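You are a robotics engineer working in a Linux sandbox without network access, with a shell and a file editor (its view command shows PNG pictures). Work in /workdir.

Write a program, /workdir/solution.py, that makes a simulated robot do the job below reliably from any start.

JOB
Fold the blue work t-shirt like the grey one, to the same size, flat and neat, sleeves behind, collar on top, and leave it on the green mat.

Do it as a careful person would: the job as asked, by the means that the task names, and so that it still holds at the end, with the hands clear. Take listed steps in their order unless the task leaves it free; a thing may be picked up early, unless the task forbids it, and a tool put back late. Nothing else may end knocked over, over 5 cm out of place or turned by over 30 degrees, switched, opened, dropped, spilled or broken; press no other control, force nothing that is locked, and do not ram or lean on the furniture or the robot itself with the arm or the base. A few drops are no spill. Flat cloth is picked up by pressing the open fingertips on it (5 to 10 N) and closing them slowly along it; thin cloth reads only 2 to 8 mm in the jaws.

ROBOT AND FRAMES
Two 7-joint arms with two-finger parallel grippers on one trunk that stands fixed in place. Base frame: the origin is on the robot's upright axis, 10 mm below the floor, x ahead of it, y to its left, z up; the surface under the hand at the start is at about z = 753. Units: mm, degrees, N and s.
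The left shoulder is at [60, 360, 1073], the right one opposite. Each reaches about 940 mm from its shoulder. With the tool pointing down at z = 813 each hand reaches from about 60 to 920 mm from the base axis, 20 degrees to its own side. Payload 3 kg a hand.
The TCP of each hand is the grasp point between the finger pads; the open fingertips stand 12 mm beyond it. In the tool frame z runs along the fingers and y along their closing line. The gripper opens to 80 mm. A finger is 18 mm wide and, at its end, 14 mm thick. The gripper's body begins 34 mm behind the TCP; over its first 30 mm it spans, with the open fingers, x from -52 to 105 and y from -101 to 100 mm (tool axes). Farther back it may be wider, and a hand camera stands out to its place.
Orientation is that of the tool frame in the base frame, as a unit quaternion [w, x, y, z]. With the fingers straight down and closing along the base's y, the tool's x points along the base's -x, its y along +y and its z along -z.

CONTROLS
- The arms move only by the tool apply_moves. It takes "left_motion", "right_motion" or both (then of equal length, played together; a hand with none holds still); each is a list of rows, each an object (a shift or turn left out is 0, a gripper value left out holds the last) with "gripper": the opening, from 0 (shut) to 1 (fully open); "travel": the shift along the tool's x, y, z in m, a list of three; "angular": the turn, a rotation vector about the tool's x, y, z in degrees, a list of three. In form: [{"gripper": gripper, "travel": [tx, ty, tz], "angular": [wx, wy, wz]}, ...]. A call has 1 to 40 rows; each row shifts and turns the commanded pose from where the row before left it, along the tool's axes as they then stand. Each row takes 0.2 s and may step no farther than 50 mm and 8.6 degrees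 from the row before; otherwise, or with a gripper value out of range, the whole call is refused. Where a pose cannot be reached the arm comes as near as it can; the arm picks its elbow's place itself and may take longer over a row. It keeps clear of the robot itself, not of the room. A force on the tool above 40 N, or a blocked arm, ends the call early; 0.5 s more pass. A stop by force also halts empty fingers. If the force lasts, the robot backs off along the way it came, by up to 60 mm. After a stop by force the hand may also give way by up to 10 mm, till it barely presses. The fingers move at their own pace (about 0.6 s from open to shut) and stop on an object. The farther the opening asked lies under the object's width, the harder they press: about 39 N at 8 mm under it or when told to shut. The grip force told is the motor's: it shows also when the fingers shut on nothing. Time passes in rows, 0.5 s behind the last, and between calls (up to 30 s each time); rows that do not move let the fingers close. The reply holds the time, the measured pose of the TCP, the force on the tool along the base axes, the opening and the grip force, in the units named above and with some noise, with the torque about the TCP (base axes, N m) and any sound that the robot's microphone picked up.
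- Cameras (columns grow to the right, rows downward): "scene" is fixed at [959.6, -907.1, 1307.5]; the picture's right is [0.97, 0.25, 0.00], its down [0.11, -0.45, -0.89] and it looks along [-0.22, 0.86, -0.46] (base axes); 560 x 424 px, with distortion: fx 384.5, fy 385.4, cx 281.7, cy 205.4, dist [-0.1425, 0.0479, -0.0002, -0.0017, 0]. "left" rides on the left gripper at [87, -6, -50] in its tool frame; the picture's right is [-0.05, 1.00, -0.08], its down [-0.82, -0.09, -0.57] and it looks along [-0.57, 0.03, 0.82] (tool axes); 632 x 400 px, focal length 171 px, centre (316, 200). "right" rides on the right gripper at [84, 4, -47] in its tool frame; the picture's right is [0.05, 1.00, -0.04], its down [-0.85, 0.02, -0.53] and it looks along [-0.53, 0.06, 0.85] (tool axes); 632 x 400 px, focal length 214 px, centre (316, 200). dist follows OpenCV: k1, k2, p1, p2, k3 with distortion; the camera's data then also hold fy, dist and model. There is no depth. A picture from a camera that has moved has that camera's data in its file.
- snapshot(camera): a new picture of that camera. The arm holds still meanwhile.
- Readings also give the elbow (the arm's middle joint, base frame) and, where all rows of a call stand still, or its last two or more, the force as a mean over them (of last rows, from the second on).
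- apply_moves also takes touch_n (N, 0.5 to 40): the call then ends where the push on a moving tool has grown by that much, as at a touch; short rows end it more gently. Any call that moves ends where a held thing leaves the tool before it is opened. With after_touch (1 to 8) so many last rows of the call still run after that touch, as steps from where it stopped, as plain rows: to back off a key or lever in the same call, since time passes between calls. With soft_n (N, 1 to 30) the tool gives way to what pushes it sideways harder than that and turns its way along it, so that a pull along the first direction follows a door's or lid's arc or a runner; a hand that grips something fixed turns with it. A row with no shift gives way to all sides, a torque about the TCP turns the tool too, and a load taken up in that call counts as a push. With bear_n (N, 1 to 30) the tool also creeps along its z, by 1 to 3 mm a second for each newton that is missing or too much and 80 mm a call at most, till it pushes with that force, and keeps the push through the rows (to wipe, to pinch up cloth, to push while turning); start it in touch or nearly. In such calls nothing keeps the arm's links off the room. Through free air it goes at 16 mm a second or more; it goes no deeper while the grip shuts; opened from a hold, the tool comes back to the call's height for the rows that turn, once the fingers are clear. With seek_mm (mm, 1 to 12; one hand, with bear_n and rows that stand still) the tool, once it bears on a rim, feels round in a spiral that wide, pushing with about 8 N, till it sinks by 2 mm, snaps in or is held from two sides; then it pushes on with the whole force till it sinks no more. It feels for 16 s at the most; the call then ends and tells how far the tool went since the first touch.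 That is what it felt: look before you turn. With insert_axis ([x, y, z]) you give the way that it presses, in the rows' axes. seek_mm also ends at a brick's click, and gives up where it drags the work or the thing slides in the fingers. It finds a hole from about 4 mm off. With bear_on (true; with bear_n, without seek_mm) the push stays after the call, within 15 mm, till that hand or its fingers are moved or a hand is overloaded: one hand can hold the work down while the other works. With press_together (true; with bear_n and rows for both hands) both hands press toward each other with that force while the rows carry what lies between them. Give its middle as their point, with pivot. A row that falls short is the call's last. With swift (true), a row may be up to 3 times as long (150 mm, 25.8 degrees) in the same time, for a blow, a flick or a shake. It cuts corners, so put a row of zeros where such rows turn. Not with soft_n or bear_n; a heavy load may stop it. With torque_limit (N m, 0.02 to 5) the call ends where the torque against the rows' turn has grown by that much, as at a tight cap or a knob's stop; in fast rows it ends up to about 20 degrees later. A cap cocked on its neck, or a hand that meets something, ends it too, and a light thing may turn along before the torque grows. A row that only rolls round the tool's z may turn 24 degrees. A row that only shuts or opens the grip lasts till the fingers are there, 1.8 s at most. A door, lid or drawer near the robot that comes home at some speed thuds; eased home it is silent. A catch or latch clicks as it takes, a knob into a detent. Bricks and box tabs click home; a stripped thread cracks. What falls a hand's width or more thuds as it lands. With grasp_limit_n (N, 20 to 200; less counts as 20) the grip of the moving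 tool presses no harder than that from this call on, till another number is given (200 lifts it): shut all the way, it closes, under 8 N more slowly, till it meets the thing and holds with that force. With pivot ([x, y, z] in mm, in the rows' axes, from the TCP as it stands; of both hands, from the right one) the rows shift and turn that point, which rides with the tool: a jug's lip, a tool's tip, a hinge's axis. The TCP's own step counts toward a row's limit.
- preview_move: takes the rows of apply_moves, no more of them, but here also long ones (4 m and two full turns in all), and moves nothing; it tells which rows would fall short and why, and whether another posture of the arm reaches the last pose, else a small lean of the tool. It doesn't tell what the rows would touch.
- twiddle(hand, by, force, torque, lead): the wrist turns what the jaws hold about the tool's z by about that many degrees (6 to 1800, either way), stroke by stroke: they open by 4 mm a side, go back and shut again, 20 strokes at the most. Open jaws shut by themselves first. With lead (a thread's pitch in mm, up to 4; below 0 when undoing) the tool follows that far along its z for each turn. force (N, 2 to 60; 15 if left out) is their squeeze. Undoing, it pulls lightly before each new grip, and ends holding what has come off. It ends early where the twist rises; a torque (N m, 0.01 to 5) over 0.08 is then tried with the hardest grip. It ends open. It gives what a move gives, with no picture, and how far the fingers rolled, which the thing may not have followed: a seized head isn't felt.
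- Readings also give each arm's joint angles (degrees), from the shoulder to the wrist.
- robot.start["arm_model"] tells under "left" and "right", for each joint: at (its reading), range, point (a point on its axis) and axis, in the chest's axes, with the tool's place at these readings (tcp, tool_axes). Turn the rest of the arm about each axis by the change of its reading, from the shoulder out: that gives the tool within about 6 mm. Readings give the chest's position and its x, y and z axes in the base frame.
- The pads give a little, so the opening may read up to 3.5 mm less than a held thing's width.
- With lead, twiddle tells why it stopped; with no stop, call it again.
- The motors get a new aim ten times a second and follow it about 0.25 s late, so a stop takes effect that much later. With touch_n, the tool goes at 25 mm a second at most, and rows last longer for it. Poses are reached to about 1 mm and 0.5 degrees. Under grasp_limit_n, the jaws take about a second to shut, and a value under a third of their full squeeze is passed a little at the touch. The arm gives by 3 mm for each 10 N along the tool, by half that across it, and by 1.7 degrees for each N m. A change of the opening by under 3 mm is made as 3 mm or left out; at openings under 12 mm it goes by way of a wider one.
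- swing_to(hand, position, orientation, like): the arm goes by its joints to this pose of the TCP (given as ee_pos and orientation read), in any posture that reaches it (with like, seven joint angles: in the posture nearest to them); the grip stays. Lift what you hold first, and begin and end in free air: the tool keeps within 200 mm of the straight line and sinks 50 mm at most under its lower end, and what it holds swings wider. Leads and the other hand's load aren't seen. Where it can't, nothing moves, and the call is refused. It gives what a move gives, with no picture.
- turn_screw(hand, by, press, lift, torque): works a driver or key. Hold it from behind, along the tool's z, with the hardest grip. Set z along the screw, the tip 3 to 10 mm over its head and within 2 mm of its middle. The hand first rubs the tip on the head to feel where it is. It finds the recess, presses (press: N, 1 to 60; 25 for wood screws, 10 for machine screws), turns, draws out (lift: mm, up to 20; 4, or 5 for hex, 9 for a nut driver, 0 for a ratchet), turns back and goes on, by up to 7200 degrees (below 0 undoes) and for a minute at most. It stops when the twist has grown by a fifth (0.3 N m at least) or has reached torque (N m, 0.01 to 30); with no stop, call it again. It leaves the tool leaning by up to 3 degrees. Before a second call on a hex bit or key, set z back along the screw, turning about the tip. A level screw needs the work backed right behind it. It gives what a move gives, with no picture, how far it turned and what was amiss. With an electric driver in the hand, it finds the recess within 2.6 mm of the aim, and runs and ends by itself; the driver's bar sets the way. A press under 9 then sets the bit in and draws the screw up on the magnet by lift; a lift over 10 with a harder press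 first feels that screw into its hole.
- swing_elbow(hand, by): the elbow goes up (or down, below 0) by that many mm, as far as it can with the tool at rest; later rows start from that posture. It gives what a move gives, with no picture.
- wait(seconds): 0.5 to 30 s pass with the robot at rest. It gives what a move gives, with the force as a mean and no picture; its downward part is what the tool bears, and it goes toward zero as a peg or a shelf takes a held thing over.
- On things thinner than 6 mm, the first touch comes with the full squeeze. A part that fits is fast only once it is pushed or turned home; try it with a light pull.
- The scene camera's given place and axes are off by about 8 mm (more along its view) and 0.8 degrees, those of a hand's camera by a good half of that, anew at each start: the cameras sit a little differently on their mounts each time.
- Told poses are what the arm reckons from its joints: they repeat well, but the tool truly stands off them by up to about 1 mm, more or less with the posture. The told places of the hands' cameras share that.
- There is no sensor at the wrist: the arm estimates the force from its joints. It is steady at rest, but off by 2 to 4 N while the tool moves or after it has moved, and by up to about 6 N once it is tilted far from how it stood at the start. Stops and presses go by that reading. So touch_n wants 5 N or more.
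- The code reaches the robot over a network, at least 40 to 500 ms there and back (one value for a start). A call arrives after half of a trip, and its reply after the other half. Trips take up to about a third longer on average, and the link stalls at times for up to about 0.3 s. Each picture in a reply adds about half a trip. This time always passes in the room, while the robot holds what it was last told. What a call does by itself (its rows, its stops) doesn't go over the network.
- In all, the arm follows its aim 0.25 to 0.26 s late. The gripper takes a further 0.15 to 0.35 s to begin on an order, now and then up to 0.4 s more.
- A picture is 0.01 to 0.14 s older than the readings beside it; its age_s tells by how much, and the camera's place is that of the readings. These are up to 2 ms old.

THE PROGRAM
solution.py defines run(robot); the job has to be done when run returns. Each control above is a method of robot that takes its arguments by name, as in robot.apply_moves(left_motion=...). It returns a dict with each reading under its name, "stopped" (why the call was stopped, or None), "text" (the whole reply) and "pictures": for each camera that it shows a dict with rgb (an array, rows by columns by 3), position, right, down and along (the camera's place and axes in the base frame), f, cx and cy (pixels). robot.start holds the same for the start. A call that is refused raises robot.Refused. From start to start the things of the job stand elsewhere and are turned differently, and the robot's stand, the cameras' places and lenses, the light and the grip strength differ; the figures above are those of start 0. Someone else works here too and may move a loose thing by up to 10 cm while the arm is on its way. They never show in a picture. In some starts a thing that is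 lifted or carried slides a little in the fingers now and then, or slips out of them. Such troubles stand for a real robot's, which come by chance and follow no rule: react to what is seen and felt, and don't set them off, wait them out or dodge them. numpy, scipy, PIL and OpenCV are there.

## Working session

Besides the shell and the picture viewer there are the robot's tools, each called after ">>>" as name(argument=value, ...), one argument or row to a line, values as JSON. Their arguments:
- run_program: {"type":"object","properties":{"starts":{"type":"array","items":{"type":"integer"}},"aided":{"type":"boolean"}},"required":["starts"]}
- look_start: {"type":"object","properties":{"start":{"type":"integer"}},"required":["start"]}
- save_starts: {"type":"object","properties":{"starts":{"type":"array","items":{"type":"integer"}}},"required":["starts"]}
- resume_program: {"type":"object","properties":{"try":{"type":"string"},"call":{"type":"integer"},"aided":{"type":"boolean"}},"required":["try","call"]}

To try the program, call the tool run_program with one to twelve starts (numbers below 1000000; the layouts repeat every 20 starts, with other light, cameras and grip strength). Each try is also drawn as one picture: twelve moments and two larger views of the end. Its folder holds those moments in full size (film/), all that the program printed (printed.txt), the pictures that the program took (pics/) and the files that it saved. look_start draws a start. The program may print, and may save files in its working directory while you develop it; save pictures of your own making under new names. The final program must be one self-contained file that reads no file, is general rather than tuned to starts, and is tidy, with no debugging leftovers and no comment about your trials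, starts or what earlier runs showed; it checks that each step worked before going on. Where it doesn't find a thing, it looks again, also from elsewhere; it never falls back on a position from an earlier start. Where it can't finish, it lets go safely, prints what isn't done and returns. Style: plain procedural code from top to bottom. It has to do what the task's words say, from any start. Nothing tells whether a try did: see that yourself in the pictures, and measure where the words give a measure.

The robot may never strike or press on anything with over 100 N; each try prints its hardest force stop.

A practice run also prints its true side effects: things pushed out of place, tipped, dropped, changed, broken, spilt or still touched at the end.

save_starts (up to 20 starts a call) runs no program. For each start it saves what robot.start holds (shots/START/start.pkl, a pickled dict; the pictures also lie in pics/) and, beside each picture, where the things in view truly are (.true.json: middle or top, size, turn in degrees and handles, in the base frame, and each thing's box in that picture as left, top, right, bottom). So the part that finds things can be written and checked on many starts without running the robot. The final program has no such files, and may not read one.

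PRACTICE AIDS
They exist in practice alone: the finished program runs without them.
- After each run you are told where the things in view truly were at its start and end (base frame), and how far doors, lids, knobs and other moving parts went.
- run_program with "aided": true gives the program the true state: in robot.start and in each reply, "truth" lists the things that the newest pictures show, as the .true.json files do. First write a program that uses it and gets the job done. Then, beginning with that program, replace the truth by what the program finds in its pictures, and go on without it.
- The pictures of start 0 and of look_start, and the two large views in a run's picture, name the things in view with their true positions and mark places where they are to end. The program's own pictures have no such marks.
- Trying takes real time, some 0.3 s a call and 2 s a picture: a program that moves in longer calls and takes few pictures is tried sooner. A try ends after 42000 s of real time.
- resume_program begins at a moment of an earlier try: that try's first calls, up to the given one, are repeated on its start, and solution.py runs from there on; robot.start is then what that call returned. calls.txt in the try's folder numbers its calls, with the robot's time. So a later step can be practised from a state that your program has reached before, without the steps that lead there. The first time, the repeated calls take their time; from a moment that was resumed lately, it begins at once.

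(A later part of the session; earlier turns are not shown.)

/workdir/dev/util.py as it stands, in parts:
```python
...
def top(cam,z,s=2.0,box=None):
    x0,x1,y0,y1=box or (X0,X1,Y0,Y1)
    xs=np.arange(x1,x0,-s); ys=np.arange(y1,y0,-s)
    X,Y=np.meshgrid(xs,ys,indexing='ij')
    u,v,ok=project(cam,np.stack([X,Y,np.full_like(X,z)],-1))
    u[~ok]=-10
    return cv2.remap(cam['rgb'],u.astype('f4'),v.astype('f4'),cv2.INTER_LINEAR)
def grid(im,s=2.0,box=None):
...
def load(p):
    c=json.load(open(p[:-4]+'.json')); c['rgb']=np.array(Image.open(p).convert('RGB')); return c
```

View /workdir/pics/t.png

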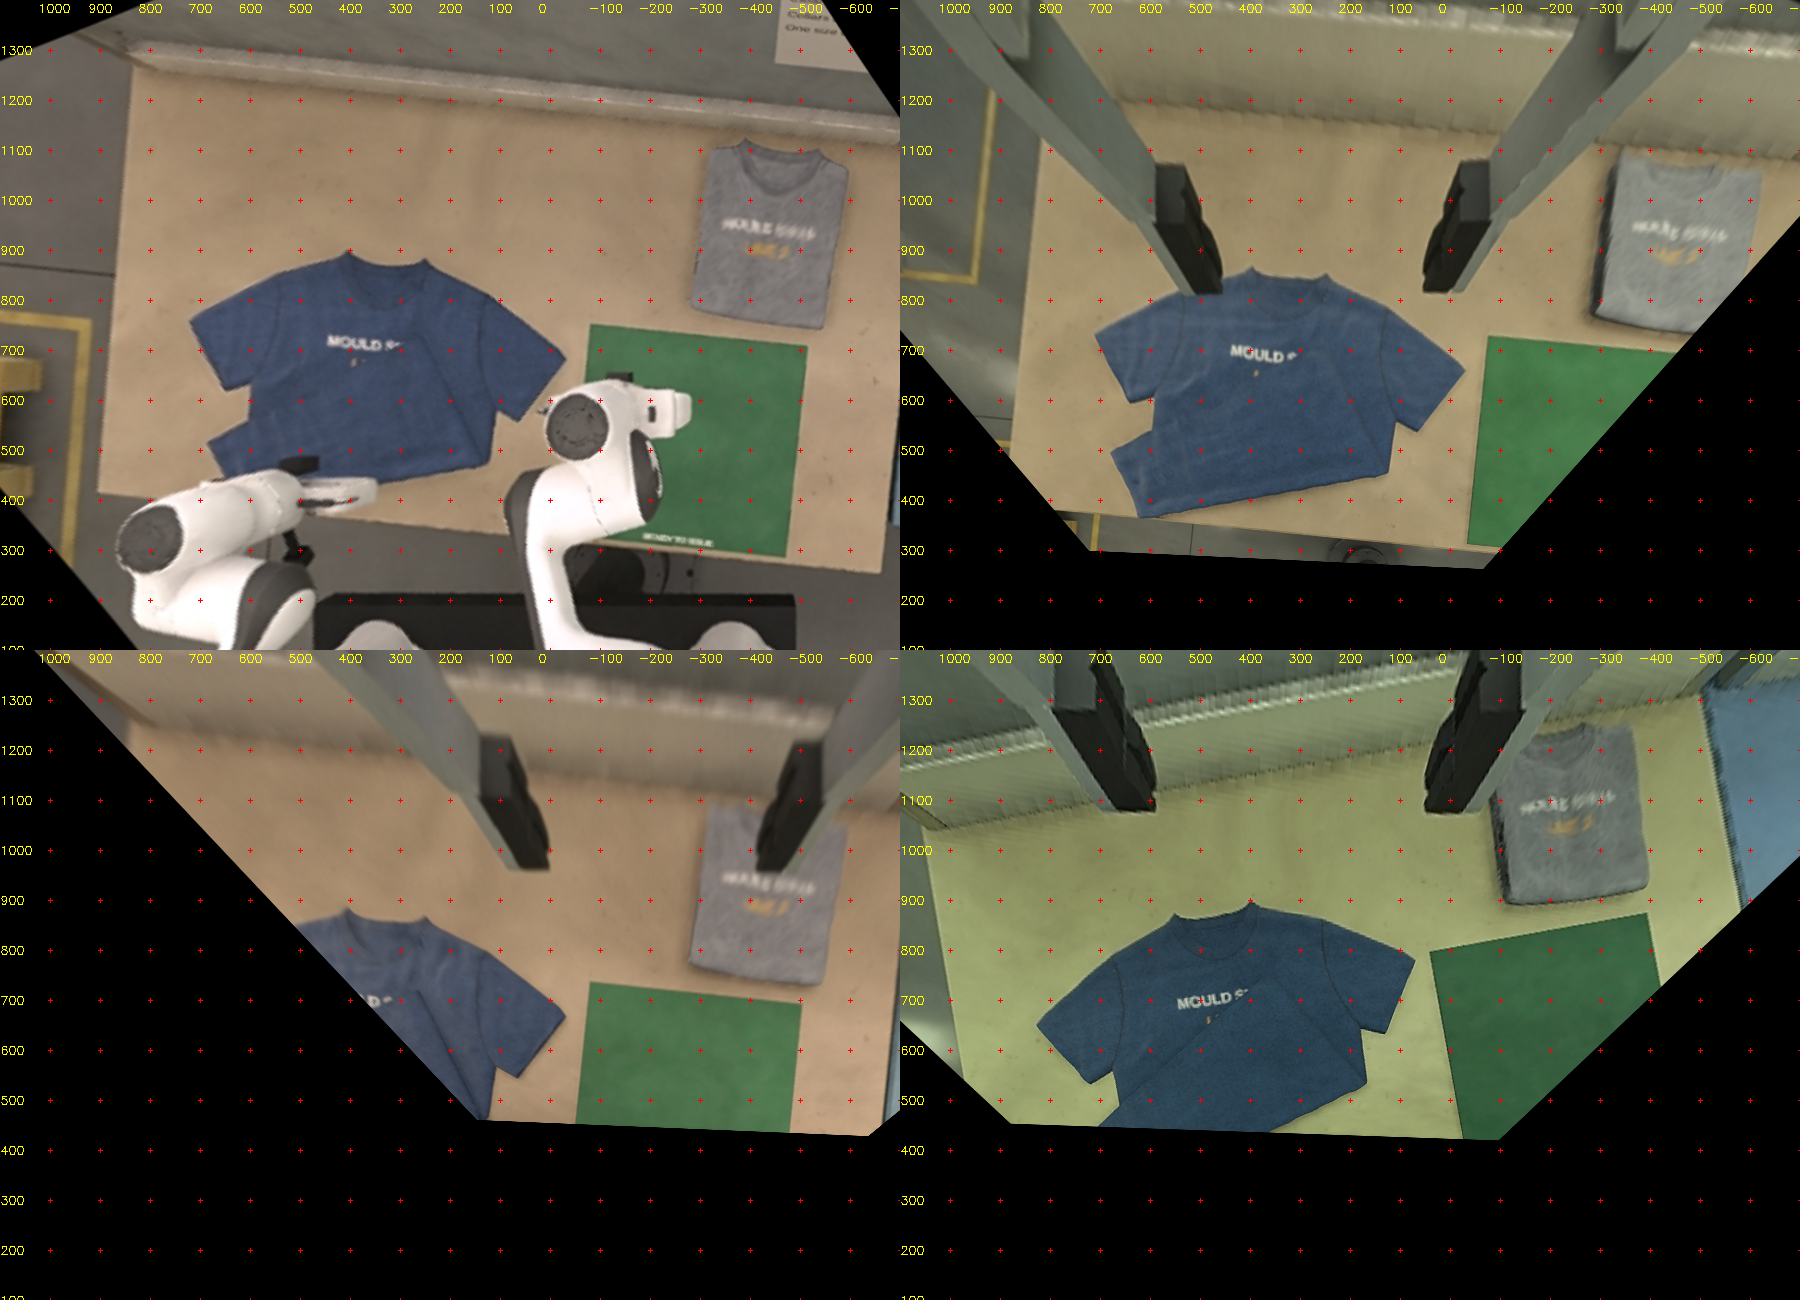

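```bash
cd /workdir; which gcc g++ cc clang tcc rustc go ffmpeg; pip list 2>/dev/null | head -40; cat shots/4/pics/000_scene.true.json; echo; cat shots/4/pics/000_right.true.json; echo; python3 -c "
import pickle,numpy as np
for i in range(20):
    s=pickle.load(open(f'shots/{i}/start.pkl','rb'))
    print(i,s['left_ee_pos'],s['right_ee_pos'],s['chest position'],s['pictures']['scene']['position'],s['arm_model']['left']['point'][0])
"
```

```text
{"time_s": 0.0, "things": [{"name": "green mat", "top": [475.0, -225.0, 752.0], "size": [440.0, 430.0], "yaw": -90.0}, {"name": "blue work t-shirt", "centre": [582.0, 461.0, 752.0], "corners": [[611.0, 837.0, 751.0], [279.0, 636.0, 759.0], [759.0, 91.0, 751.0], [837.0, 279.0, 750.0]], "top_z": 766.0, "own_corners": [[385.0, 737.0, 751.0], [721.0, 380.0, 757.0], [775.0, 113.0, 750.0], [634.0, 823.0, 750.0]], "lies_open": 0.75, "neck": [833.0, 493.0, 750.0], "box": [270, 132, 405, 203]}, {"name": "folded grey t-shirt", "centre": [917.0, -293.0, 759.0], "size": [286.0, 372.0, 20.0], "yaw": -93.0, "tilt": 0, "foot_top_z": [749.0, 768.0], "box": [325, 238, 522, 353]}]}
{"time_s": 0.0, "things": [{"name": "green mat", "top": [475.0, -225.0, 752.0], "size": [440.0, 430.0], "yaw": -90.0}, {"name": "blue work t-shirt", "centre": [582.0, 461.0, 752.0], "corners": [[611.0, 837.0, 751.0], [279.0, 636.0, 759.0], [759.0, 91.0, 751.0], [837.0, 279.0, 750.0]], "top_z": 766.0, "own_corners": [[385.0, 737.0, 751.0], [721.0, 380.0, 757.0], [775.0, 113.0, 750.0], [634.0, 823.0, 750.0]], "lies_open": 0.75, "neck": [833.0, 493.0, 750.0], "box": [447, 0, 632, 242]}, {"name": "folded grey t-shirt", "centre": [917.0, -293.0, 759.0], "size": [286.0, 372.0, 20.0], "yaw": -93.0, "tilt": 0, "foot_top_z": [749.0, 768.0], "box": [137, 148, 306, 284]}]}
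0 [622.2, 316.1, 1091.4] [662.6, -149.7, 1085.2] [0.0, -0.0, 1073.0] [ 959.6 -907.1 1307.5] [60.0, 360.0, 0.0]
1 [472.6, 259.3, 1020.1] [597.8, -208.6, 1028.9] [-0.0, -0.0, 1073.0] [ 675.8 -383.7 1938.4] [60.0, 360.0, 0.0]
2 [568.3, 306.9, 1020.2] [505.1, -196.5, 1050.1] [0.0, -0.1, 1073.0] [ 240.3 -962.7 1276.3] [60.0, 360.0, 0.0]
3 [568.0, 311.9, 986.3] [577.3, -144.1, 1017.6] [-0.0, -0.1, 1072.9] [1005.  -933.8 1158.8] [60.0, 360.0, 0.0]
4 [515.5, 291.3, 985.0] [686.5, -132.5, 1018.1] [-0.0, -0.0, 1073.0] [ 816.8 -973.5 1253.7] [60.0, 360.0, 0.0]
5 [422.5, 415.8, 1040.0] [408.0, -45.7, 1067.3] [-0.0, 0.0, 1072.9] [1108.2 -745.  1126.9] [60.0, 360.0, 0.0]
6 [561.9, 383.8, 976.1] [584.6, -155.7, 1008.3] [0.1, 0.1, 1073.0] [1199.7 -825.6 1344.6] [60.0, 360.0, 0.0]
7 [453.6, 264.4, 992.4] [578.9, -220.8, 1036.2] [0.0, -0.0, 1073.0] [ 1031.7 -1015.8  1088.3] [60.0, 360.0, 0.0]
8 [493.3, 412.9, 1000.1] [482.0, -55.5, 975.5] [0.0, 0.1, 1073.1] [ 102.5 -820.1 1214.1] [60.0, 360.0, 0.0]
9 [538.2, 210.9, 1033.7] [593.5, -298.8, 993.0] [-0.1, 0.2, 1073.0] [ 1127.8 -1004.   1191.8] [60.0, 360.0, 0.0]
10 [498.0, 216.9, 1068.7] [579.6, -128.1, 1043.6] [-0.1, 0.2, 1072.8] [  880.7 -1042.5  1116.7] [60.0, 360.0, 0.0]
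11 [664.1, 201.2, 1047.2] [446.4, -331.5, 1048.8] [0.2, -0.1, 1073.0] [  601.9 -1211.5  1226.6] [60.0, 360.0, 0.0]
12 [513.6, 87.8, 984.1] [531.0, -433.2, 1017.3] [-0.1, 0.1, 1073.1] [  734.8 -1212.6  1093.8] [60.0, 360.0, 0.0]
13 [564.7, 153.1, 1053.1] [627.4, -300.7, 983.8] [0.0, -0.0, 1073.0] [ 1214.7 -1338.7  1461.3] [60.0, 360.0, 0.0]
14 [413.2, 331.9, 1019.8] [660.5, -139.2, 1082.4] [0.3, 0.2, 1072.9] [ 278.5 -890.  1255. ] [60.0, 360.0, 0.0]
15 [496.4, 368.1, 1072.5] [571.2, -3.8, 997.5] [-0.1, -0.0, 1072.8] [ 806.2 -927.7 1105. ] [60.0, 360.0, 0.0]
16 [596.6, 324.4, 969.8] [585.7, -203.3, 972.6] [0.1, -0.0, 1073.0] [ 247.5 -875.1 1292.1] [60.0, 360.0, 0.0]
17 [447.6, 338.3, 1016.7] [513.2, -91.0, 1046.0] [-0.1, 0.0, 1073.1] [ 1231.4 -1103.8  1218.3] [60.0, 360.0, 0.0]
18 [535.7, 288.4, 1067.0] [617.1, -243.1, 1066.4] [0.1, 0.1, 1073.3] [1038.3 -977.7 1195. ] [60.0, 360.0, 0.0]
19 [482.2, 54.6, 1024.0] [496.9, -422.7, 976.3] [-0.1, -0.0, 1073.0] [ 980.8  614.8 1344.8] [60.0, 360.0, 0.0]which: no gcc in (/usr/local/sbin:/usr/local/bin:/usr/sbin:/usr/bin:/sbin:/bin)
which: no g++ in (/usr/local/sbin:/usr/local/bin:/usr/sbin:/usr/bin:/sbin:/bin)
which: no cc in (/usr/local/sbin:/usr/local/bin:/usr/sbin:/usr/bin:/sbin:/bin)
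which: no clang in (/usr/local/sbin:/usr/local/bin:/usr/sbin:/usr/bin:/sbin:/bin)
which: no tcc in (/usr/local/sbin:/usr/local/bin:/usr/sbin:/usr/bin:/sbin:/bin)
which: no rustc in (/usr/local/sbin:/usr/local/bin:/usr/sbin:/usr/bin:/sbin:/bin)
which: no go in (/usr/local/sbin:/usr/local/bin:/usr/sbin:/usr/bin:/sbin:/bin)
which: no ffmpeg in (/usr/local/sbin:/usr/local/bin:/usr/sbin:/usr/bin:/sbin:/bin)
```

```bash
cd /workdir; grep -l grey shots/*/pics/*.true.json; grep -ho '"name": "folded grey.*' shots/*/pics/*.true.json; python3 -c "
import pkgutil; print([m.name for m in pkgutil.iter_modules() if 'site-packages' in str(m.module_finder)])"
python3 -c "
import sys; sys.path.insert(0,'dev')
from util import *
ims=[]
for i in range(20):
    t=json.load(open(f'shots/{i}/pics/000_scene.true.json'))['things']
    s=pickle.load(open(f'shots/{i}/start.pkl','rb'))
    m=t[0]['top']; a=np.radians(t[0]['yaw']+90)
    c=np.array(m[:2])+440*np.array([np.cos(a),np.sin(a)])-80*np.array([-np.sin(a),np.cos(a)])
    c=c.round()
    box=(c[0]-280,c[0]+280,c[1]-250,c[1]+250)
    ims.append(grid(top(s['pictures']['scene'],m[2]+10,1.6,box),1.6,box))
Image.fromarray(np.vstack([np.hstack(ims[k*5:k*5+5]) for k in range(4)])).save('pics/t.png')
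"
```

```text
shots/14/pics/000_left.true.json
shots/14/pics/000_right.true.json
shots/14/pics/000_scene.true.json
shots/4/pics/000_left.true.json
shots/4/pics/000_right.true.json
shots/4/pics/000_scene.true.json
"name": "folded grey t-shirt", "centre": [913.0, -200.0, 753.0], "size": [286.0, 372.0, 20.0], "yaw": -93.0, "tilt": 0, "foot_top_z": [744.0, 763.0], "box": [68, 253, 194, 329]}]}
"name": "folded grey t-shirt", "centre": [913.0, -200.0, 753.0], "size": [286.0, 372.0, 20.0], "yaw": -93.0, "tilt": 0, "foot_top_z": [744.0, 763.0], "box": [224, 171, 354, 281]}]}
"name": "folded grey t-shirt", "centre": [913.0, -200.0, 753.0], "size": [286.0, 372.0, 20.0], "yaw": -93.0, "tilt": 0, "foot_top_z": [744.0, 763.0], "box": [340, 170, 514, 249]}]}
"name": "folded grey t-shirt", "centre": [917.0, -293.0, 759.0], "size": [286.0, 372.0, 20.0], "yaw": -93.0, "tilt": 0, "foot_top_z": [749.0, 768.0], "box": [0, 245, 179, 319]}]}
"name": "folded grey t-shirt", "centre": [917.0, -293.0, 759.0], "size": [286.0, 372.0, 20.0], "yaw": -93.0, "tilt": 0, "foot_top_z": [749.0, 768.0], "box": [137, 148, 306, 284]}]}
"name": "folded grey t-shirt", "centre": [917.0, -293.0, 759.0], "size": [286.0, 372.0, 20.0], "yaw": -93.0, "tilt": 0, "foot_top_z": [749.0, 768.0], "box": [325, 238, 522, 353]}]}
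['OpenGL', 'PIL', 'absl', 'etils', 'fsspec', 'glfw', 'importlib_resources', 'mujoco', 'numpy', 'scipy', 'typing_extensions', 'zipp']
```

View /workdir/pics/t.png

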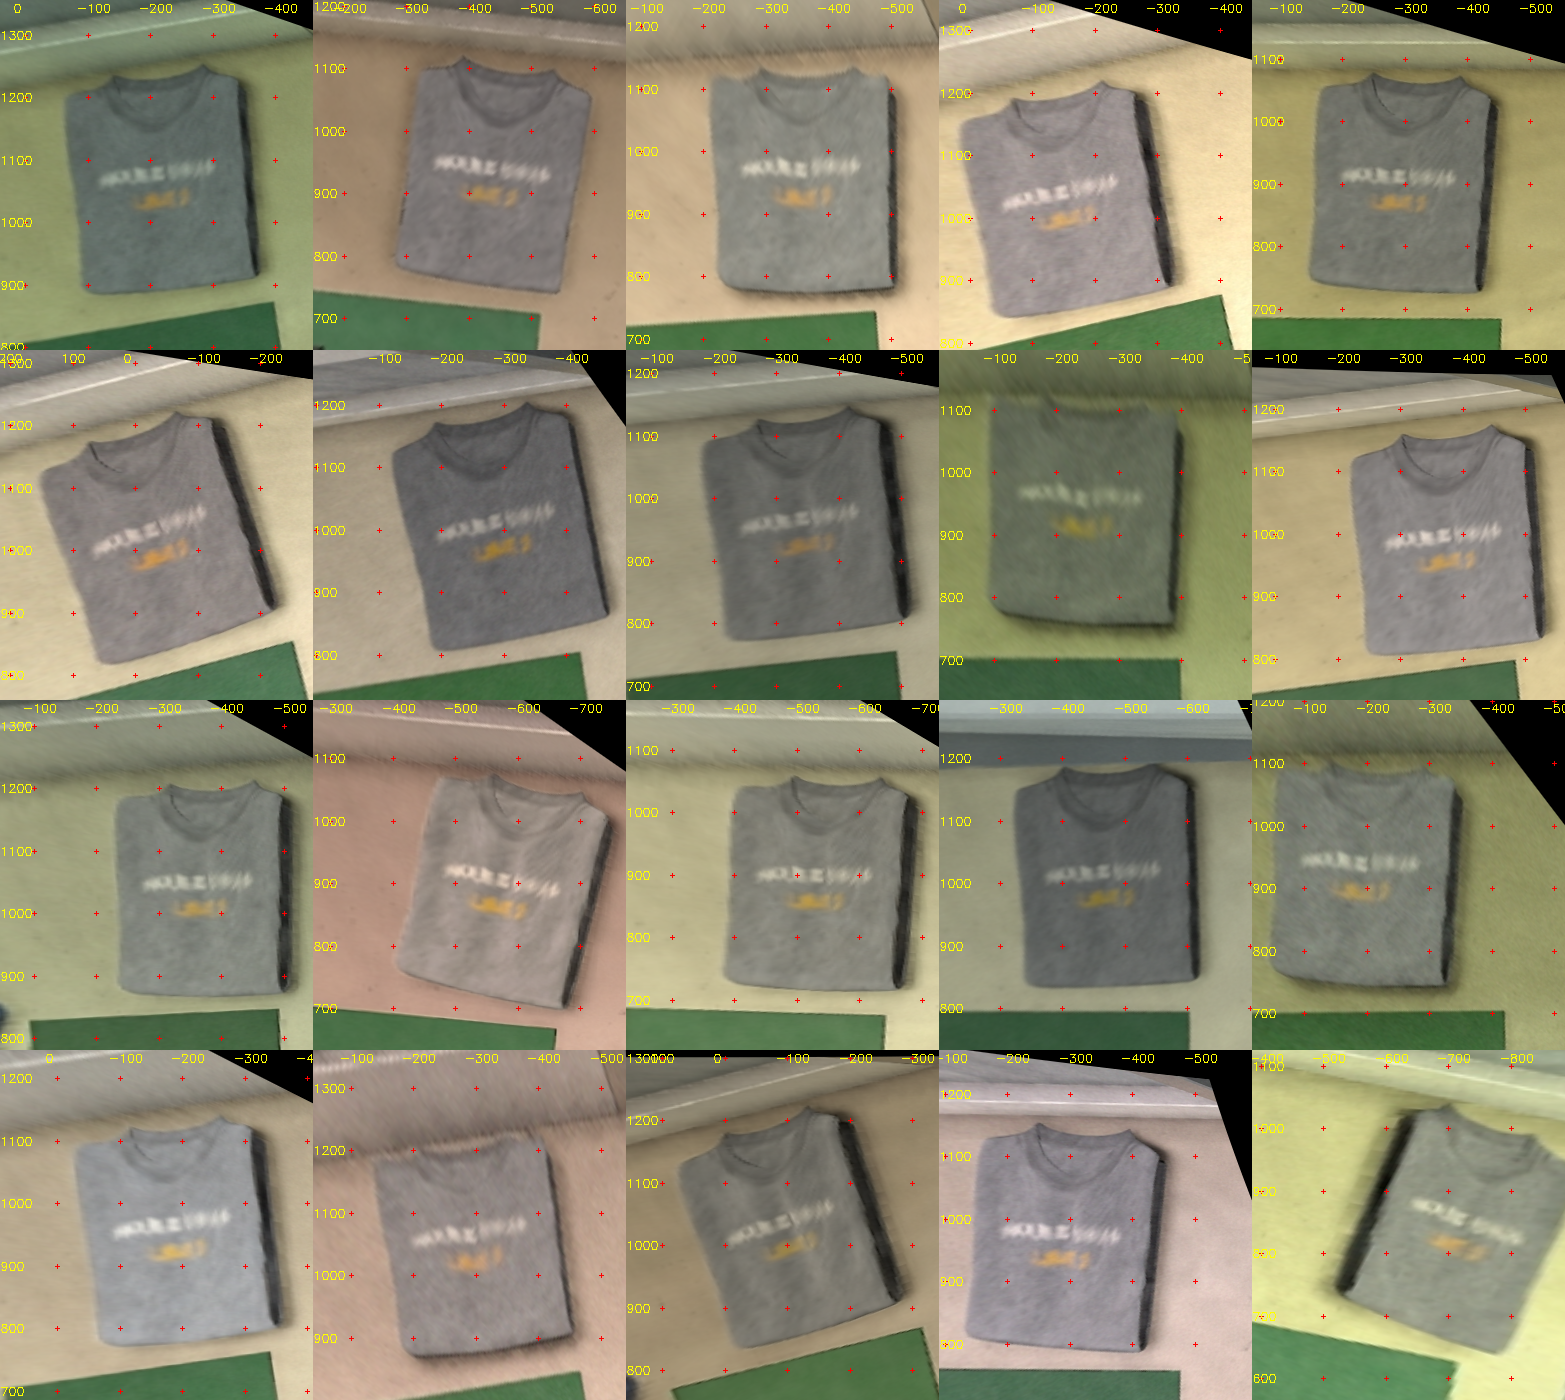

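```bash
cd /workdir; python3 -c "import mujoco; print(mujoco.__version__)"; cat > dev/lib0.py <<'E'
import time
import numpy as np, cv2
from scipy.spatial.transform import Rotation as Rot, Slerp
HANDS=('left','right')
S={}
def note(r):
    S['r']=r
    return r
def pose(h):
    r=S['r']; q=r[h+'_orientation']
    return np.array(r[h+'_ee_pos'],float), Rot.from_quat([q[1],q[2],q[3],q[0]])
DOWN=Rot.from_matrix(np.diag([-1.,1,-1]))
def tool(yaw=0,lean=0,toward=0):
    """yaw about base z; the fingers then lean by `lean` degrees toward the heading `toward`."""
    t=np.radians(toward)
    return Rot.from_rotvec(np.radians(lean)*np.array([np.sin(t),-np.cos(t),0]))*Rot.from_euler('z',yaw,degrees=True)*DOWN
def rows_of(h,poses,grip=None):
    p,R=pose(h); rows=[]
    for i,(q,Q) in enumerate(poses):
        row={'travel':(R.inv().apply(np.asarray(q,float)-p)/1000).tolist(),'angular':(R.inv()*Q).as_rotvec(degrees=True).tolist()}
        if grip is not None: row['gripper']=float(grip[i] if np.ndim(grip) else grip)
        rows.append(row); p,R=np.asarray(q,float),Q
    return rows
def go(robot,ways,step=40,turn=8,grip={},**kw):
    """ways: hand -> list of (p,R), equal lengths."""
    cur={h:pose(h) for h in ways}; out={h:[] for h in ways}
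    for i in range(len(next(iter(ways.values())))):
        n=1
        for h in ways:
            q,Q=ways[h][i]; p,R=cur[h]
            n=max(n,int(np.ceil(np.linalg.norm(np.asarray(q)-p)/step)),int(np.ceil(np.degrees((R.inv()*Q).magnitude())/turn)))
        for h in ways:
            q,Q=ways[h][i]; p,R=cur[h]; q=np.asarray(q,float); w=(R.inv()*Q).as_rotvec()
            out[h]+=[(p+(q-p)*k/n,R*Rot.from_rotvec(w*k/n)) for k in range(1,n+1)]
            cur[h]=(q,Q)
    N=len(out[h])
    for a in range(0,N,40):
        t=time.time()
        r=note(robot.apply_moves(**{h+'_motion':rows_of(h,out[h][a:a+40],grip.get(h)) for h in ways},**kw))
        log('go %.1fs'%(time.time()-t),ways)
        if r['stopped']: break
    return r
def log(tag,hs=HANDS):
    r=S['r']
    print(tag,'t=%.1f'%r['t'],r['stopped'],*[(h[0],r[h+'_ee_pos'],r[h+'_wrist_force'],r[h+'_width'],r[h+'_finger_force']) for h in hs],list(r.get('pictures',{})))
def snap(robot,cam):
    t=time.time()
    r=robot.snapshot(camera=cam)
    tr=r.get('truth')
    print('snap',cam,'%.1fs'%(time.time()-t),[x for x in (tr['things'] if isinstance(tr,dict) else tr or []) if 'blue' in x['name']])
    return r['pictures'][cam]
E
cat dev/lib0.py > solution.py; cat >> solution.py <<'E'
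def run(robot):
    note(robot.start)
    print(robot.start.get('truth'))
    r=go(robot,{'left':[((600,360,1250),tool(0,-25))],'right':[((600,-360,1200),tool(0,-10))]})
    print(r['text'])
    snap(robot,'left'); snap(robot,'right')
    R=tool(30)
    go(robot,{'left':[((680,268,800),R)]})
    r=go(robot,{'left':[((680,268,745),R)]},step=4,touch_n=6)
    print(r['text'])
    snap(robot,'left')
    rows=[{'gripper':1}]*4+[{'gripper':g} for g in np.linspace(1,0,11)[1:]]+[{'gripper':0}]*3
    t=time.time()
    r=note(robot.apply_moves(left_motion=rows,bear_n=7))
    print(time.time()-t,r['text'])
    snap(robot,'left')
    r=go(robot,{'left':[((660,268,850),R)]},step=20)
    print(r['text'])
    snap(robot,'left')
    r=go(robot,{'left':[((550,200,1050),R)],'right':[((500,-300,1000),tool(80,20,80))]},step=30)
    print(r['text'])
    snap(robot,'left');snap(robot,'right');snap(robot,'scene')
    r=go(robot,{'left':[((550,200,1400),R)]},step=30)
    snap(robot,'right');snap(robot,'scene')
    r=go(robot,{'left':[((500,200,1550),tool(30,50,0))]},step=30)
    print(r['text'])
    snap(robot,'right');snap(robot,'scene')
E
```

```text
3.10.0
```

>>> run_program(
  starts=[1],
  aided=true,
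)

```text
start 1: the program ran to its end; ended at 38 s after 20 calls; force stops 0; side effects: wt shirt is still touched; picture: runs/003_start1/film.png
truly, at the start (base frame, mm): green mat top [501.0, -274.0, 750.0], turned -96.0 degrees; blue work t-shirt middle [604.0, 376.0, 751.0], its own corners (two of the hem, then the upper outer ends) [[496.0, 698.0, 749.0], [713.0, 258.0, 755.0], [686.0, -14.0, 748.0], [760.0, 706.0, 748.0]], the middle of its top edge [853.0, 333.0, 749.0], 75% lying open
truly, at the end (base frame, mm): green mat top [501.0, -274.0, 750.0], turned -96.0 degrees; blue work t-shirt middle [521.0, 203.0, 1335.0], its own corners (two of the hem, then the upper outer ends) [[523.0, 248.0, 1108.0], [523.0, 205.0, 1558.0], [573.0, 154.0, 1282.0], [558.0, 255.0, 1128.0]], the middle of its top edge [583.0, 159.0, 1413.0], 8% lying open
 [765.0, 328.0, 748.0]], 'lies_open': 0.24, 'neck': [599.0, 125.0, 938.0]}]
go 28.5s t=33.4 None ('l', [550.1, 200.2, 1400.7], [-0.6, 0.7, 0.0], 6.4, 4.1) []
snap right 2.7s [{'name': 'blue work t-shirt', 'centre': [554.0, 201.0, 1185.0], 'corners': [[526.0, 290.0, 998.0], [445.0, 128.0, 1183.0], [614.0, 129.0, 1223.0], [678.0, 254.0, 1141.0]], 'top_z': 1416.0, 'own_corners': [[546.0, 249.0, 954.0], [570.0, 206.0, 1389.0], [618.0, 167.0, 1129.0], [586.0, 258.0, 974.0]], 'lies_open': 0.09, 'neck': [626.0, 161.0, 1262.0]}]
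snap scene 3.4s [{'name': 'blue work t-shirt', 'centre': [553.0, 201.0, 1185.0], 'corners': [[528.0, 289.0, 997.0], [442.0, 134.0, 1183.0], [613.0, 127.0, 1223.0], [678.0, 250.0, 1141.0]], 'top_z': 1416.0, 'own_corners': [[548.0, 249.0, 954.0], [570.0, 206.0, 1389.0], [616.0, 165.0, 1129.0], [587.0, 256.0, 974.0]], 'lies_open': 0.09, 'neck': [625.0, 159.0, 1262.0]}]
go 18.8s t=36.8 None ('l', [501.0, 200.3, 1550.6], [-2.0, -0.4, -0.4], 6.1, 3.1) []
t: 36.8
left_ee_pos: [501.0, 200.3, 1550.6]
left_orientation: [0.407, -0.236, 0.876, -0.11]
left_wrist_force: [-2.0, -0.4, -0.4]
left_moment: [0.29, -0.02, 0.15]
left_width: 6.1
left_finger_force: 3.1
left_joint angles: [15.5, -25.1, 7.2, 91.4, -15.7, 67.3, 53.3]
left_elbow: [0.0, 365.9, 1393.9]
right_ee_pos: [500.6, -301.3, 1000.0]
right_orientation: [0.132, -0.632, 0.755, 0.11]
right_wrist_force: [0.2, 0.0, -1.0]
right_moment: [-0.08, 0.05, -0.1]
right_width: 80.0
right_finger_force: 0.1
right_joint angles: [13.2, -13.7, -10.8, 146.7, 24.2, 44.8, -94.2]
right_elbow: [67.1, -374.0, 1399.1]
left joints allow a turn about the tool's z of: [280.0, -70.0]
chest position: [-0.2, -0.0, 1073.0]
chest axes: [[1.0, 0.0001, 0.0001], [-0.0001, 1.0, 0.0], [-0.0001, 0.0, 1.0]]
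snap right 3.0s [{'name': 'blue work t-shirt', 'centre': [518.0, 201.0, 1335.0], 'corners': [[491.0, 283.0, 1148.0], [400.0, 157.0, 1317.0], [535.0, 102.0, 1318.0], [642.0, 243.0, 1306.0]], 'top_z': 1574.0, 'own_corners': [[516.0, 242.0, 1108.0], [523.0, 205.0, 1558.0], [570.0, 152.0, 1281.0], [552.0, 250.0, 1127.0]], 'lies_open': 0.08, 'neck': [582.0, 158.0, 1413.0]}]
snap scene 3.9s [{'name': 'blue work t-shirt', 'centre': [524.0, 204.0, 1335.0], 'corners': [[505.0, 290.0, 1149.0], [405.0, 162.0, 1314.0], [537.0, 104.0, 1318.0], [645.0, 248.0, 1308.0]], 'top_z': 1574.0, 'own_corners': [[531.0, 250.0, 1109.0], [523.0, 205.0, 1558.0], [576.0, 154.0, 1282.0], [565.0, 257.0, 1129.0]], 'lies_open': 0.08, 'neck': [584.0, 161.0, 1413.0]}]
```

```bash
cd /workdir; ls runs/003_start1 runs/003_start1/*/; cat runs/003_start1/calls.txt; grep -v -E "^(right_|chest|left_elbow|left_joint|left_mom|left_ori)" runs/003_start1/printed.txt | cut -c1-260
```

```text
runs/003_start1:
calls.txt
film
film.png
pics
printed.txt
solution.py

runs/003_start1/film/:
00_0s.png
01_7s.png
02_7s.png
03_22s.png
04_28s.png
05_28s.png
06_30s.png
07_30s.png
08_34s.png
09_38s.png
10_38s.png
11_38s.png

runs/003_start1/pics/:
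000_left.json
000_left.png
000_right.json
000_right.png
000_scene.json
000_scene.png
002_left.json
002_left.png
003_right.json
003_right.png
007_left.json
007_left.png
010_left.json
010_left.png
012_left.json
012_left.png
015_left.json
015_left.png
016_right.json
016_right.png
017_scene.json
017_scene.png
019_right.json
019_right.png
020_scene.json
020_scene.png
022_right.json
022_right.png
023_scene.json
023_scene.png
1 3.1 s apply_moves
2 3.5 s snapshot
3 4.0 s snapshot
4 7.4 s apply_moves
5 10.3 s apply_moves
6 10.7 s snapshot
7 21.8 s apply_moves
8 22.2 s snapshot
9 24.2 s apply_moves
10 24.5 s snapshot
11 28.5 s apply_moves
12 28.9 s snapshot
13 29.4 s snapshot
14 29.9 s snapshot
15 33.4 s apply_moves
16 33.8 s snapshot
17 34.2 s snapshot
18 36.8 s apply_moves
19 37.1 s snapshot
20 37.6 s snapshot
[{'name': 'green mat', 'top': [501.0, -274.0, 750.0], 'size': [440.0, 430.0], 'yaw': -96.0}, {'name': 'blue work t-shirt', 'centre': [604.0, 376.0, 751.0], 'corners': [[742.0, 727.0, 749.0], [365.0, 633.0, 757.0], [664.0, -30.0, 749.0], [795.0, 127.0, 748.0]],
go 1.7s t=3.1 None ('l', [599.5, 360.1, 1250.5], [2.2, -0.1, 1.2], 80.0, 0.1) ('r', [599.6, -359.1, 1200.0], [-0.7, -0.9, -0.3], 80.0, 0.0) []
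t: 3.1
left_ee_pos: [599.5, 360.1, 1250.5]
left_wrist_force: [2.2, -0.1, 1.2]
left_width: 80.0
left_finger_force: 0.1
left joints allow a turn about the tool's z of: [210.0, -120.0]
right joints allow a turn about the tool's z of: [110.0, -200.0]
snap left 0.8s [{'name': 'blue work t-shirt', 'centre': [604.0, 376.0, 751.0], 'corners': [[742.0, 727.0, 749.0], [365.0, 633.0, 757.0], [664.0, -30.0, 749.0], [795.0, 127.0, 748.0]], 'top_z': 765.0, 'own_corners': [[496.0, 698.0, 749.0], [713.0, 258.0, 755.0]
snap right 0.8s [{'name': 'blue work t-shirt', 'centre': [604.0, 376.0, 751.0], 'corners': [[742.0, 727.0, 749.0], [365.0, 633.0, 757.0], [664.0, -30.0, 749.0], [795.0, 127.0, 748.0]], 'top_z': 765.0, 'own_corners': [[496.0, 698.0, 749.0], [713.0, 258.0, 755.0
go 1.6s t=7.4 None ('l', [679.9, 266.4, 800.6], [-0.1, -0.9, 1.0], 80.0, 0.0) []
go 11.6s t=10.3 stopped in row 11 (left hand): the force on the tool changed by as much as was asked; the commanded pose now lies on the row's line, as far along as the tool got ('l', [680.2, 267.3, 764.7], [-0.2, -0.6, 2.1], 80.0, 0.0) []
t: 10.3
left_ee_pos: [680.2, 267.3, 764.7]
left_wrist_force: [-0.2, -0.6, 2.1]
left_width: 80.0
left_finger_force: 0.0
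left joints allow a turn about the tool's z of: [280.0, -110.0]
stopped in row 11 (left hand): the force on the tool changed by as much as was asked; the commanded pose now lies on the row's line, as far along as the tool got
snap left 4.1s [{'name': 'blue work t-shirt', 'centre': [604.0, 376.0, 751.0], 'corners': [[742.0, 727.0, 749.0], [366.0, 633.0, 757.0], [664.0, -30.0, 749.0], [795.0, 127.0, 748.0]], 'top_z': 765.0, 'own_corners': [[496.0, 698.0, 749.0], [713.0, 258.0, 755.0]
165.2624523639679 t: 21.8
left_ee_pos: [680.7, 267.3, 764.0]
left_wrist_force: [-1.1, -0.2, 6.7]
left_mean force: [-0.75, 0.37, 6.83]
left_width: 7.5
left_finger_force: 6.4
left joints allow a turn about the tool's z of: [280.0, -110.0]
snap left 5.7s [{'name': 'blue work t-shirt', 'centre': [619.0, 358.0, 751.0], 'corners': [[749.0, 696.0, 749.0], [389.0, 607.0, 757.0], [483.0, 108.0, 749.0], [708.0, 7.0, 748.0]], 'top_z': 782.0, 'own_corners': [[521.0, 672.0, 749.0], [701.0, 273.0, 753.0], 
go 24.5s t=24.2 None ('l', [659.0, 268.8, 846.5], [-0.4, -0.8, -2.0], 6.7, 4.3) []
t: 24.2
left_ee_pos: [659.0, 268.8, 846.5]
left_wrist_force: [-0.4, -0.8, -2.0]
left_width: 6.7
left_finger_force: 4.3
left joints allow a turn about the tool's z of: [280.0, -110.0]
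snap left 4.9s [{'name': 'blue work t-shirt', 'centre': [615.0, 359.0, 762.0], 'corners': [[770.0, 680.0, 749.0], [392.0, 607.0, 757.0], [489.0, 106.0, 750.0], [725.0, 27.0, 749.0]], 'top_z': 861.0, 'own_corners': [[525.0, 670.0, 750.0], [679.0, 274.0, 835.0],
go 44.5s t=28.5 None ('l', [550.1, 200.8, 1050.0], [0.1, 0.1, -1.2], 6.7, 4.3) ('r', [500.8, -301.4, 1000.0], [-0.4, -0.9, -1.2], 80.0, 0.0) []
t: 28.5
left_ee_pos: [550.1, 200.8, 1050.0]
left_wrist_force: [0.1, 0.1, -1.2]
left_width: 6.7
left_finger_force: 4.3
left joints allow a turn about the tool's z of: [250.0, -70.0]
right joints allow a turn about the tool's z of: [220.0, -120.0]
snap left 4.1s [{'name': 'blue work t-shirt', 'centre': [565.0, 239.0, 856.0], 'corners': [[457.0, 436.0, 757.0], [451.0, 132.0, 830.0], [608.0, 114.0, 870.0], [777.0, 353.0, 749.0]], 'top_z': 1065.0, 'own_corners': [[603.0, 454.0, 750.0], [570.0, 206.0, 1039.
snap right 5.8s [{'name': 'blue work t-shirt', 'centre': [565.0, 239.0, 856.0], 'corners': [[457.0, 436.0, 757.0], [451.0, 132.0, 830.0], [606.0, 114.0, 869.0], [777.0, 353.0, 749.0]], 'top_z': 1066.0, 'own_corners': [[603.0, 454.0, 750.0], [570.0, 206.0, 1039
snap scene 4.7s [{'name': 'blue work t-shirt', 'centre': [565.0, 239.0, 856.0], 'corners': [[457.0, 436.0, 757.0], [451.0, 132.0, 830.0], [607.0, 114.0, 869.0], [777.0, 353.0, 749.0]], 'top_z': 1066.0, 'own_corners': [[603.0, 454.0, 750.0], [570.0, 206.0, 1039
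go 28.5s t=33.4 None ('l', [550.1, 200.2, 1400.7], [-0.6, 0.7, 0.0], 6.4, 4.1) []
snap right 2.7s [{'name': 'blue work t-shirt', 'centre': [554.0, 201.0, 1185.0], 'corners': [[526.0, 290.0, 998.0], [445.0, 128.0, 1183.0], [614.0, 129.0, 1223.0], [678.0, 254.0, 1141.0]], 'top_z': 1416.0, 'own_corners': [[546.0, 249.0, 954.0], [570.0, 206.0, 
snap scene 3.4s [{'name': 'blue work t-shirt', 'centre': [553.0, 201.0, 1185.0], 'corners': [[528.0, 289.0, 997.0], [442.0, 134.0, 1183.0], [613.0, 127.0, 1223.0], [678.0, 250.0, 1141.0]], 'top_z': 1416.0, 'own_corners': [[548.0, 249.0, 954.0], [570.0, 206.0, 
go 18.8s t=36.8 None ('l', [501.0, 200.3, 1550.6], [-2.0, -0.4, -0.4], 6.1, 3.1) []
t: 36.8
left_ee_pos: [501.0, 200.3, 1550.6]
left_wrist_force: [-2.0, -0.4, -0.4]
left_width: 6.1
left_finger_force: 3.1
left joints allow a turn about the tool's z of: [280.0, -70.0]
snap right 3.0s [{'name': 'blue work t-shirt', 'centre': [518.0, 201.0, 1335.0], 'corners': [[491.0, 283.0, 1148.0], [400.0, 157.0, 1317.0], [535.0, 102.0, 1318.0], [642.0, 243.0, 1306.0]], 'top_z': 1574.0, 'own_corners': [[516.0, 242.0, 1108.0], [523.0, 205.0
snap scene 3.9s [{'name': 'blue work t-shirt', 'centre': [524.0, 204.0, 1335.0], 'corners': [[505.0, 290.0, 1149.0], [405.0, 162.0, 1314.0], [537.0, 104.0, 1318.0], [645.0, 248.0, 1308.0]], 'top_z': 1574.0, 'own_corners': [[531.0, 250.0, 1109.0], [523.0, 205.0
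```

View /workdir/runs/003_start1/film.png

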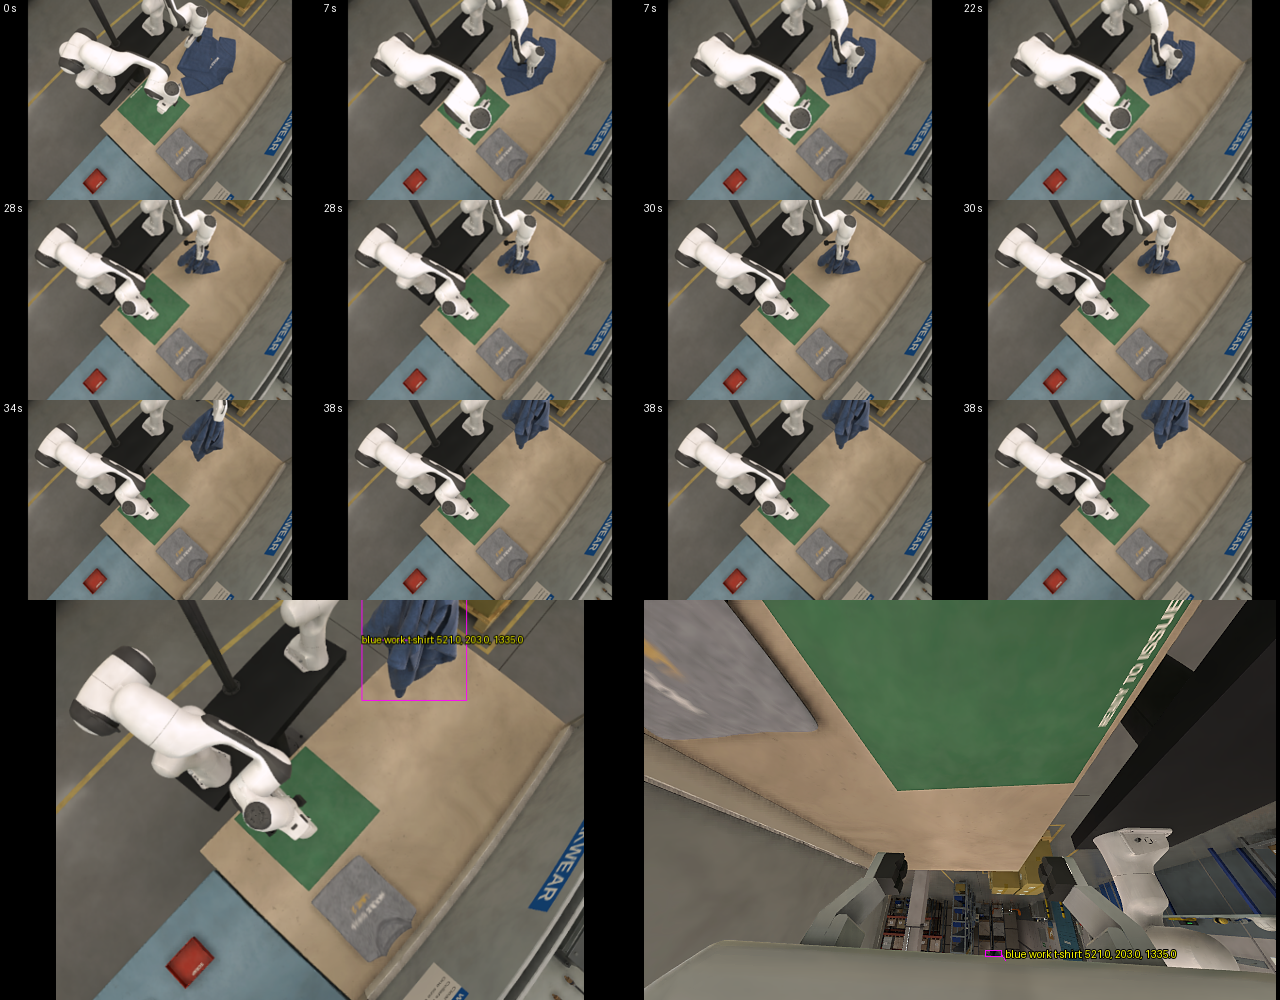

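```bash
cd /workdir; cat > dev/mont.py <<'E'
import sys,numpy as np,cv2
from PIL import Image
cols=int(sys.argv[1]); w=int(sys.argv[2]); fs=sys.argv[3:]
ims=[]
h=None
for f in fs:
    im=Image.open(f).convert('RGB')
    h=h or int(w*im.height/im.width)
    a=np.array(im.resize((w,h),Image.LANCZOS))
    cv2.putText(a,'/'.join(f.split('/')[-3::2])[:-4],(4,14),0,0.45,(255,255,0))
    ims.append(a)
while len(ims)%cols: ims.append(np.zeros_like(ims[0]))
Image.fromarray(np.vstack([np.hstack(ims[i:i+cols]) for i in range(0,len(ims),cols)])).save('/workdir/pics/t.png')
E
R=runs/003_start1/pics; python3 dev/mont.py 2 632 $R/002_left.png $R/007_left.png $R/010_left.png $R/012_left.png $R/015_left.png $R/016_right.png
```

```text
(no output)
```

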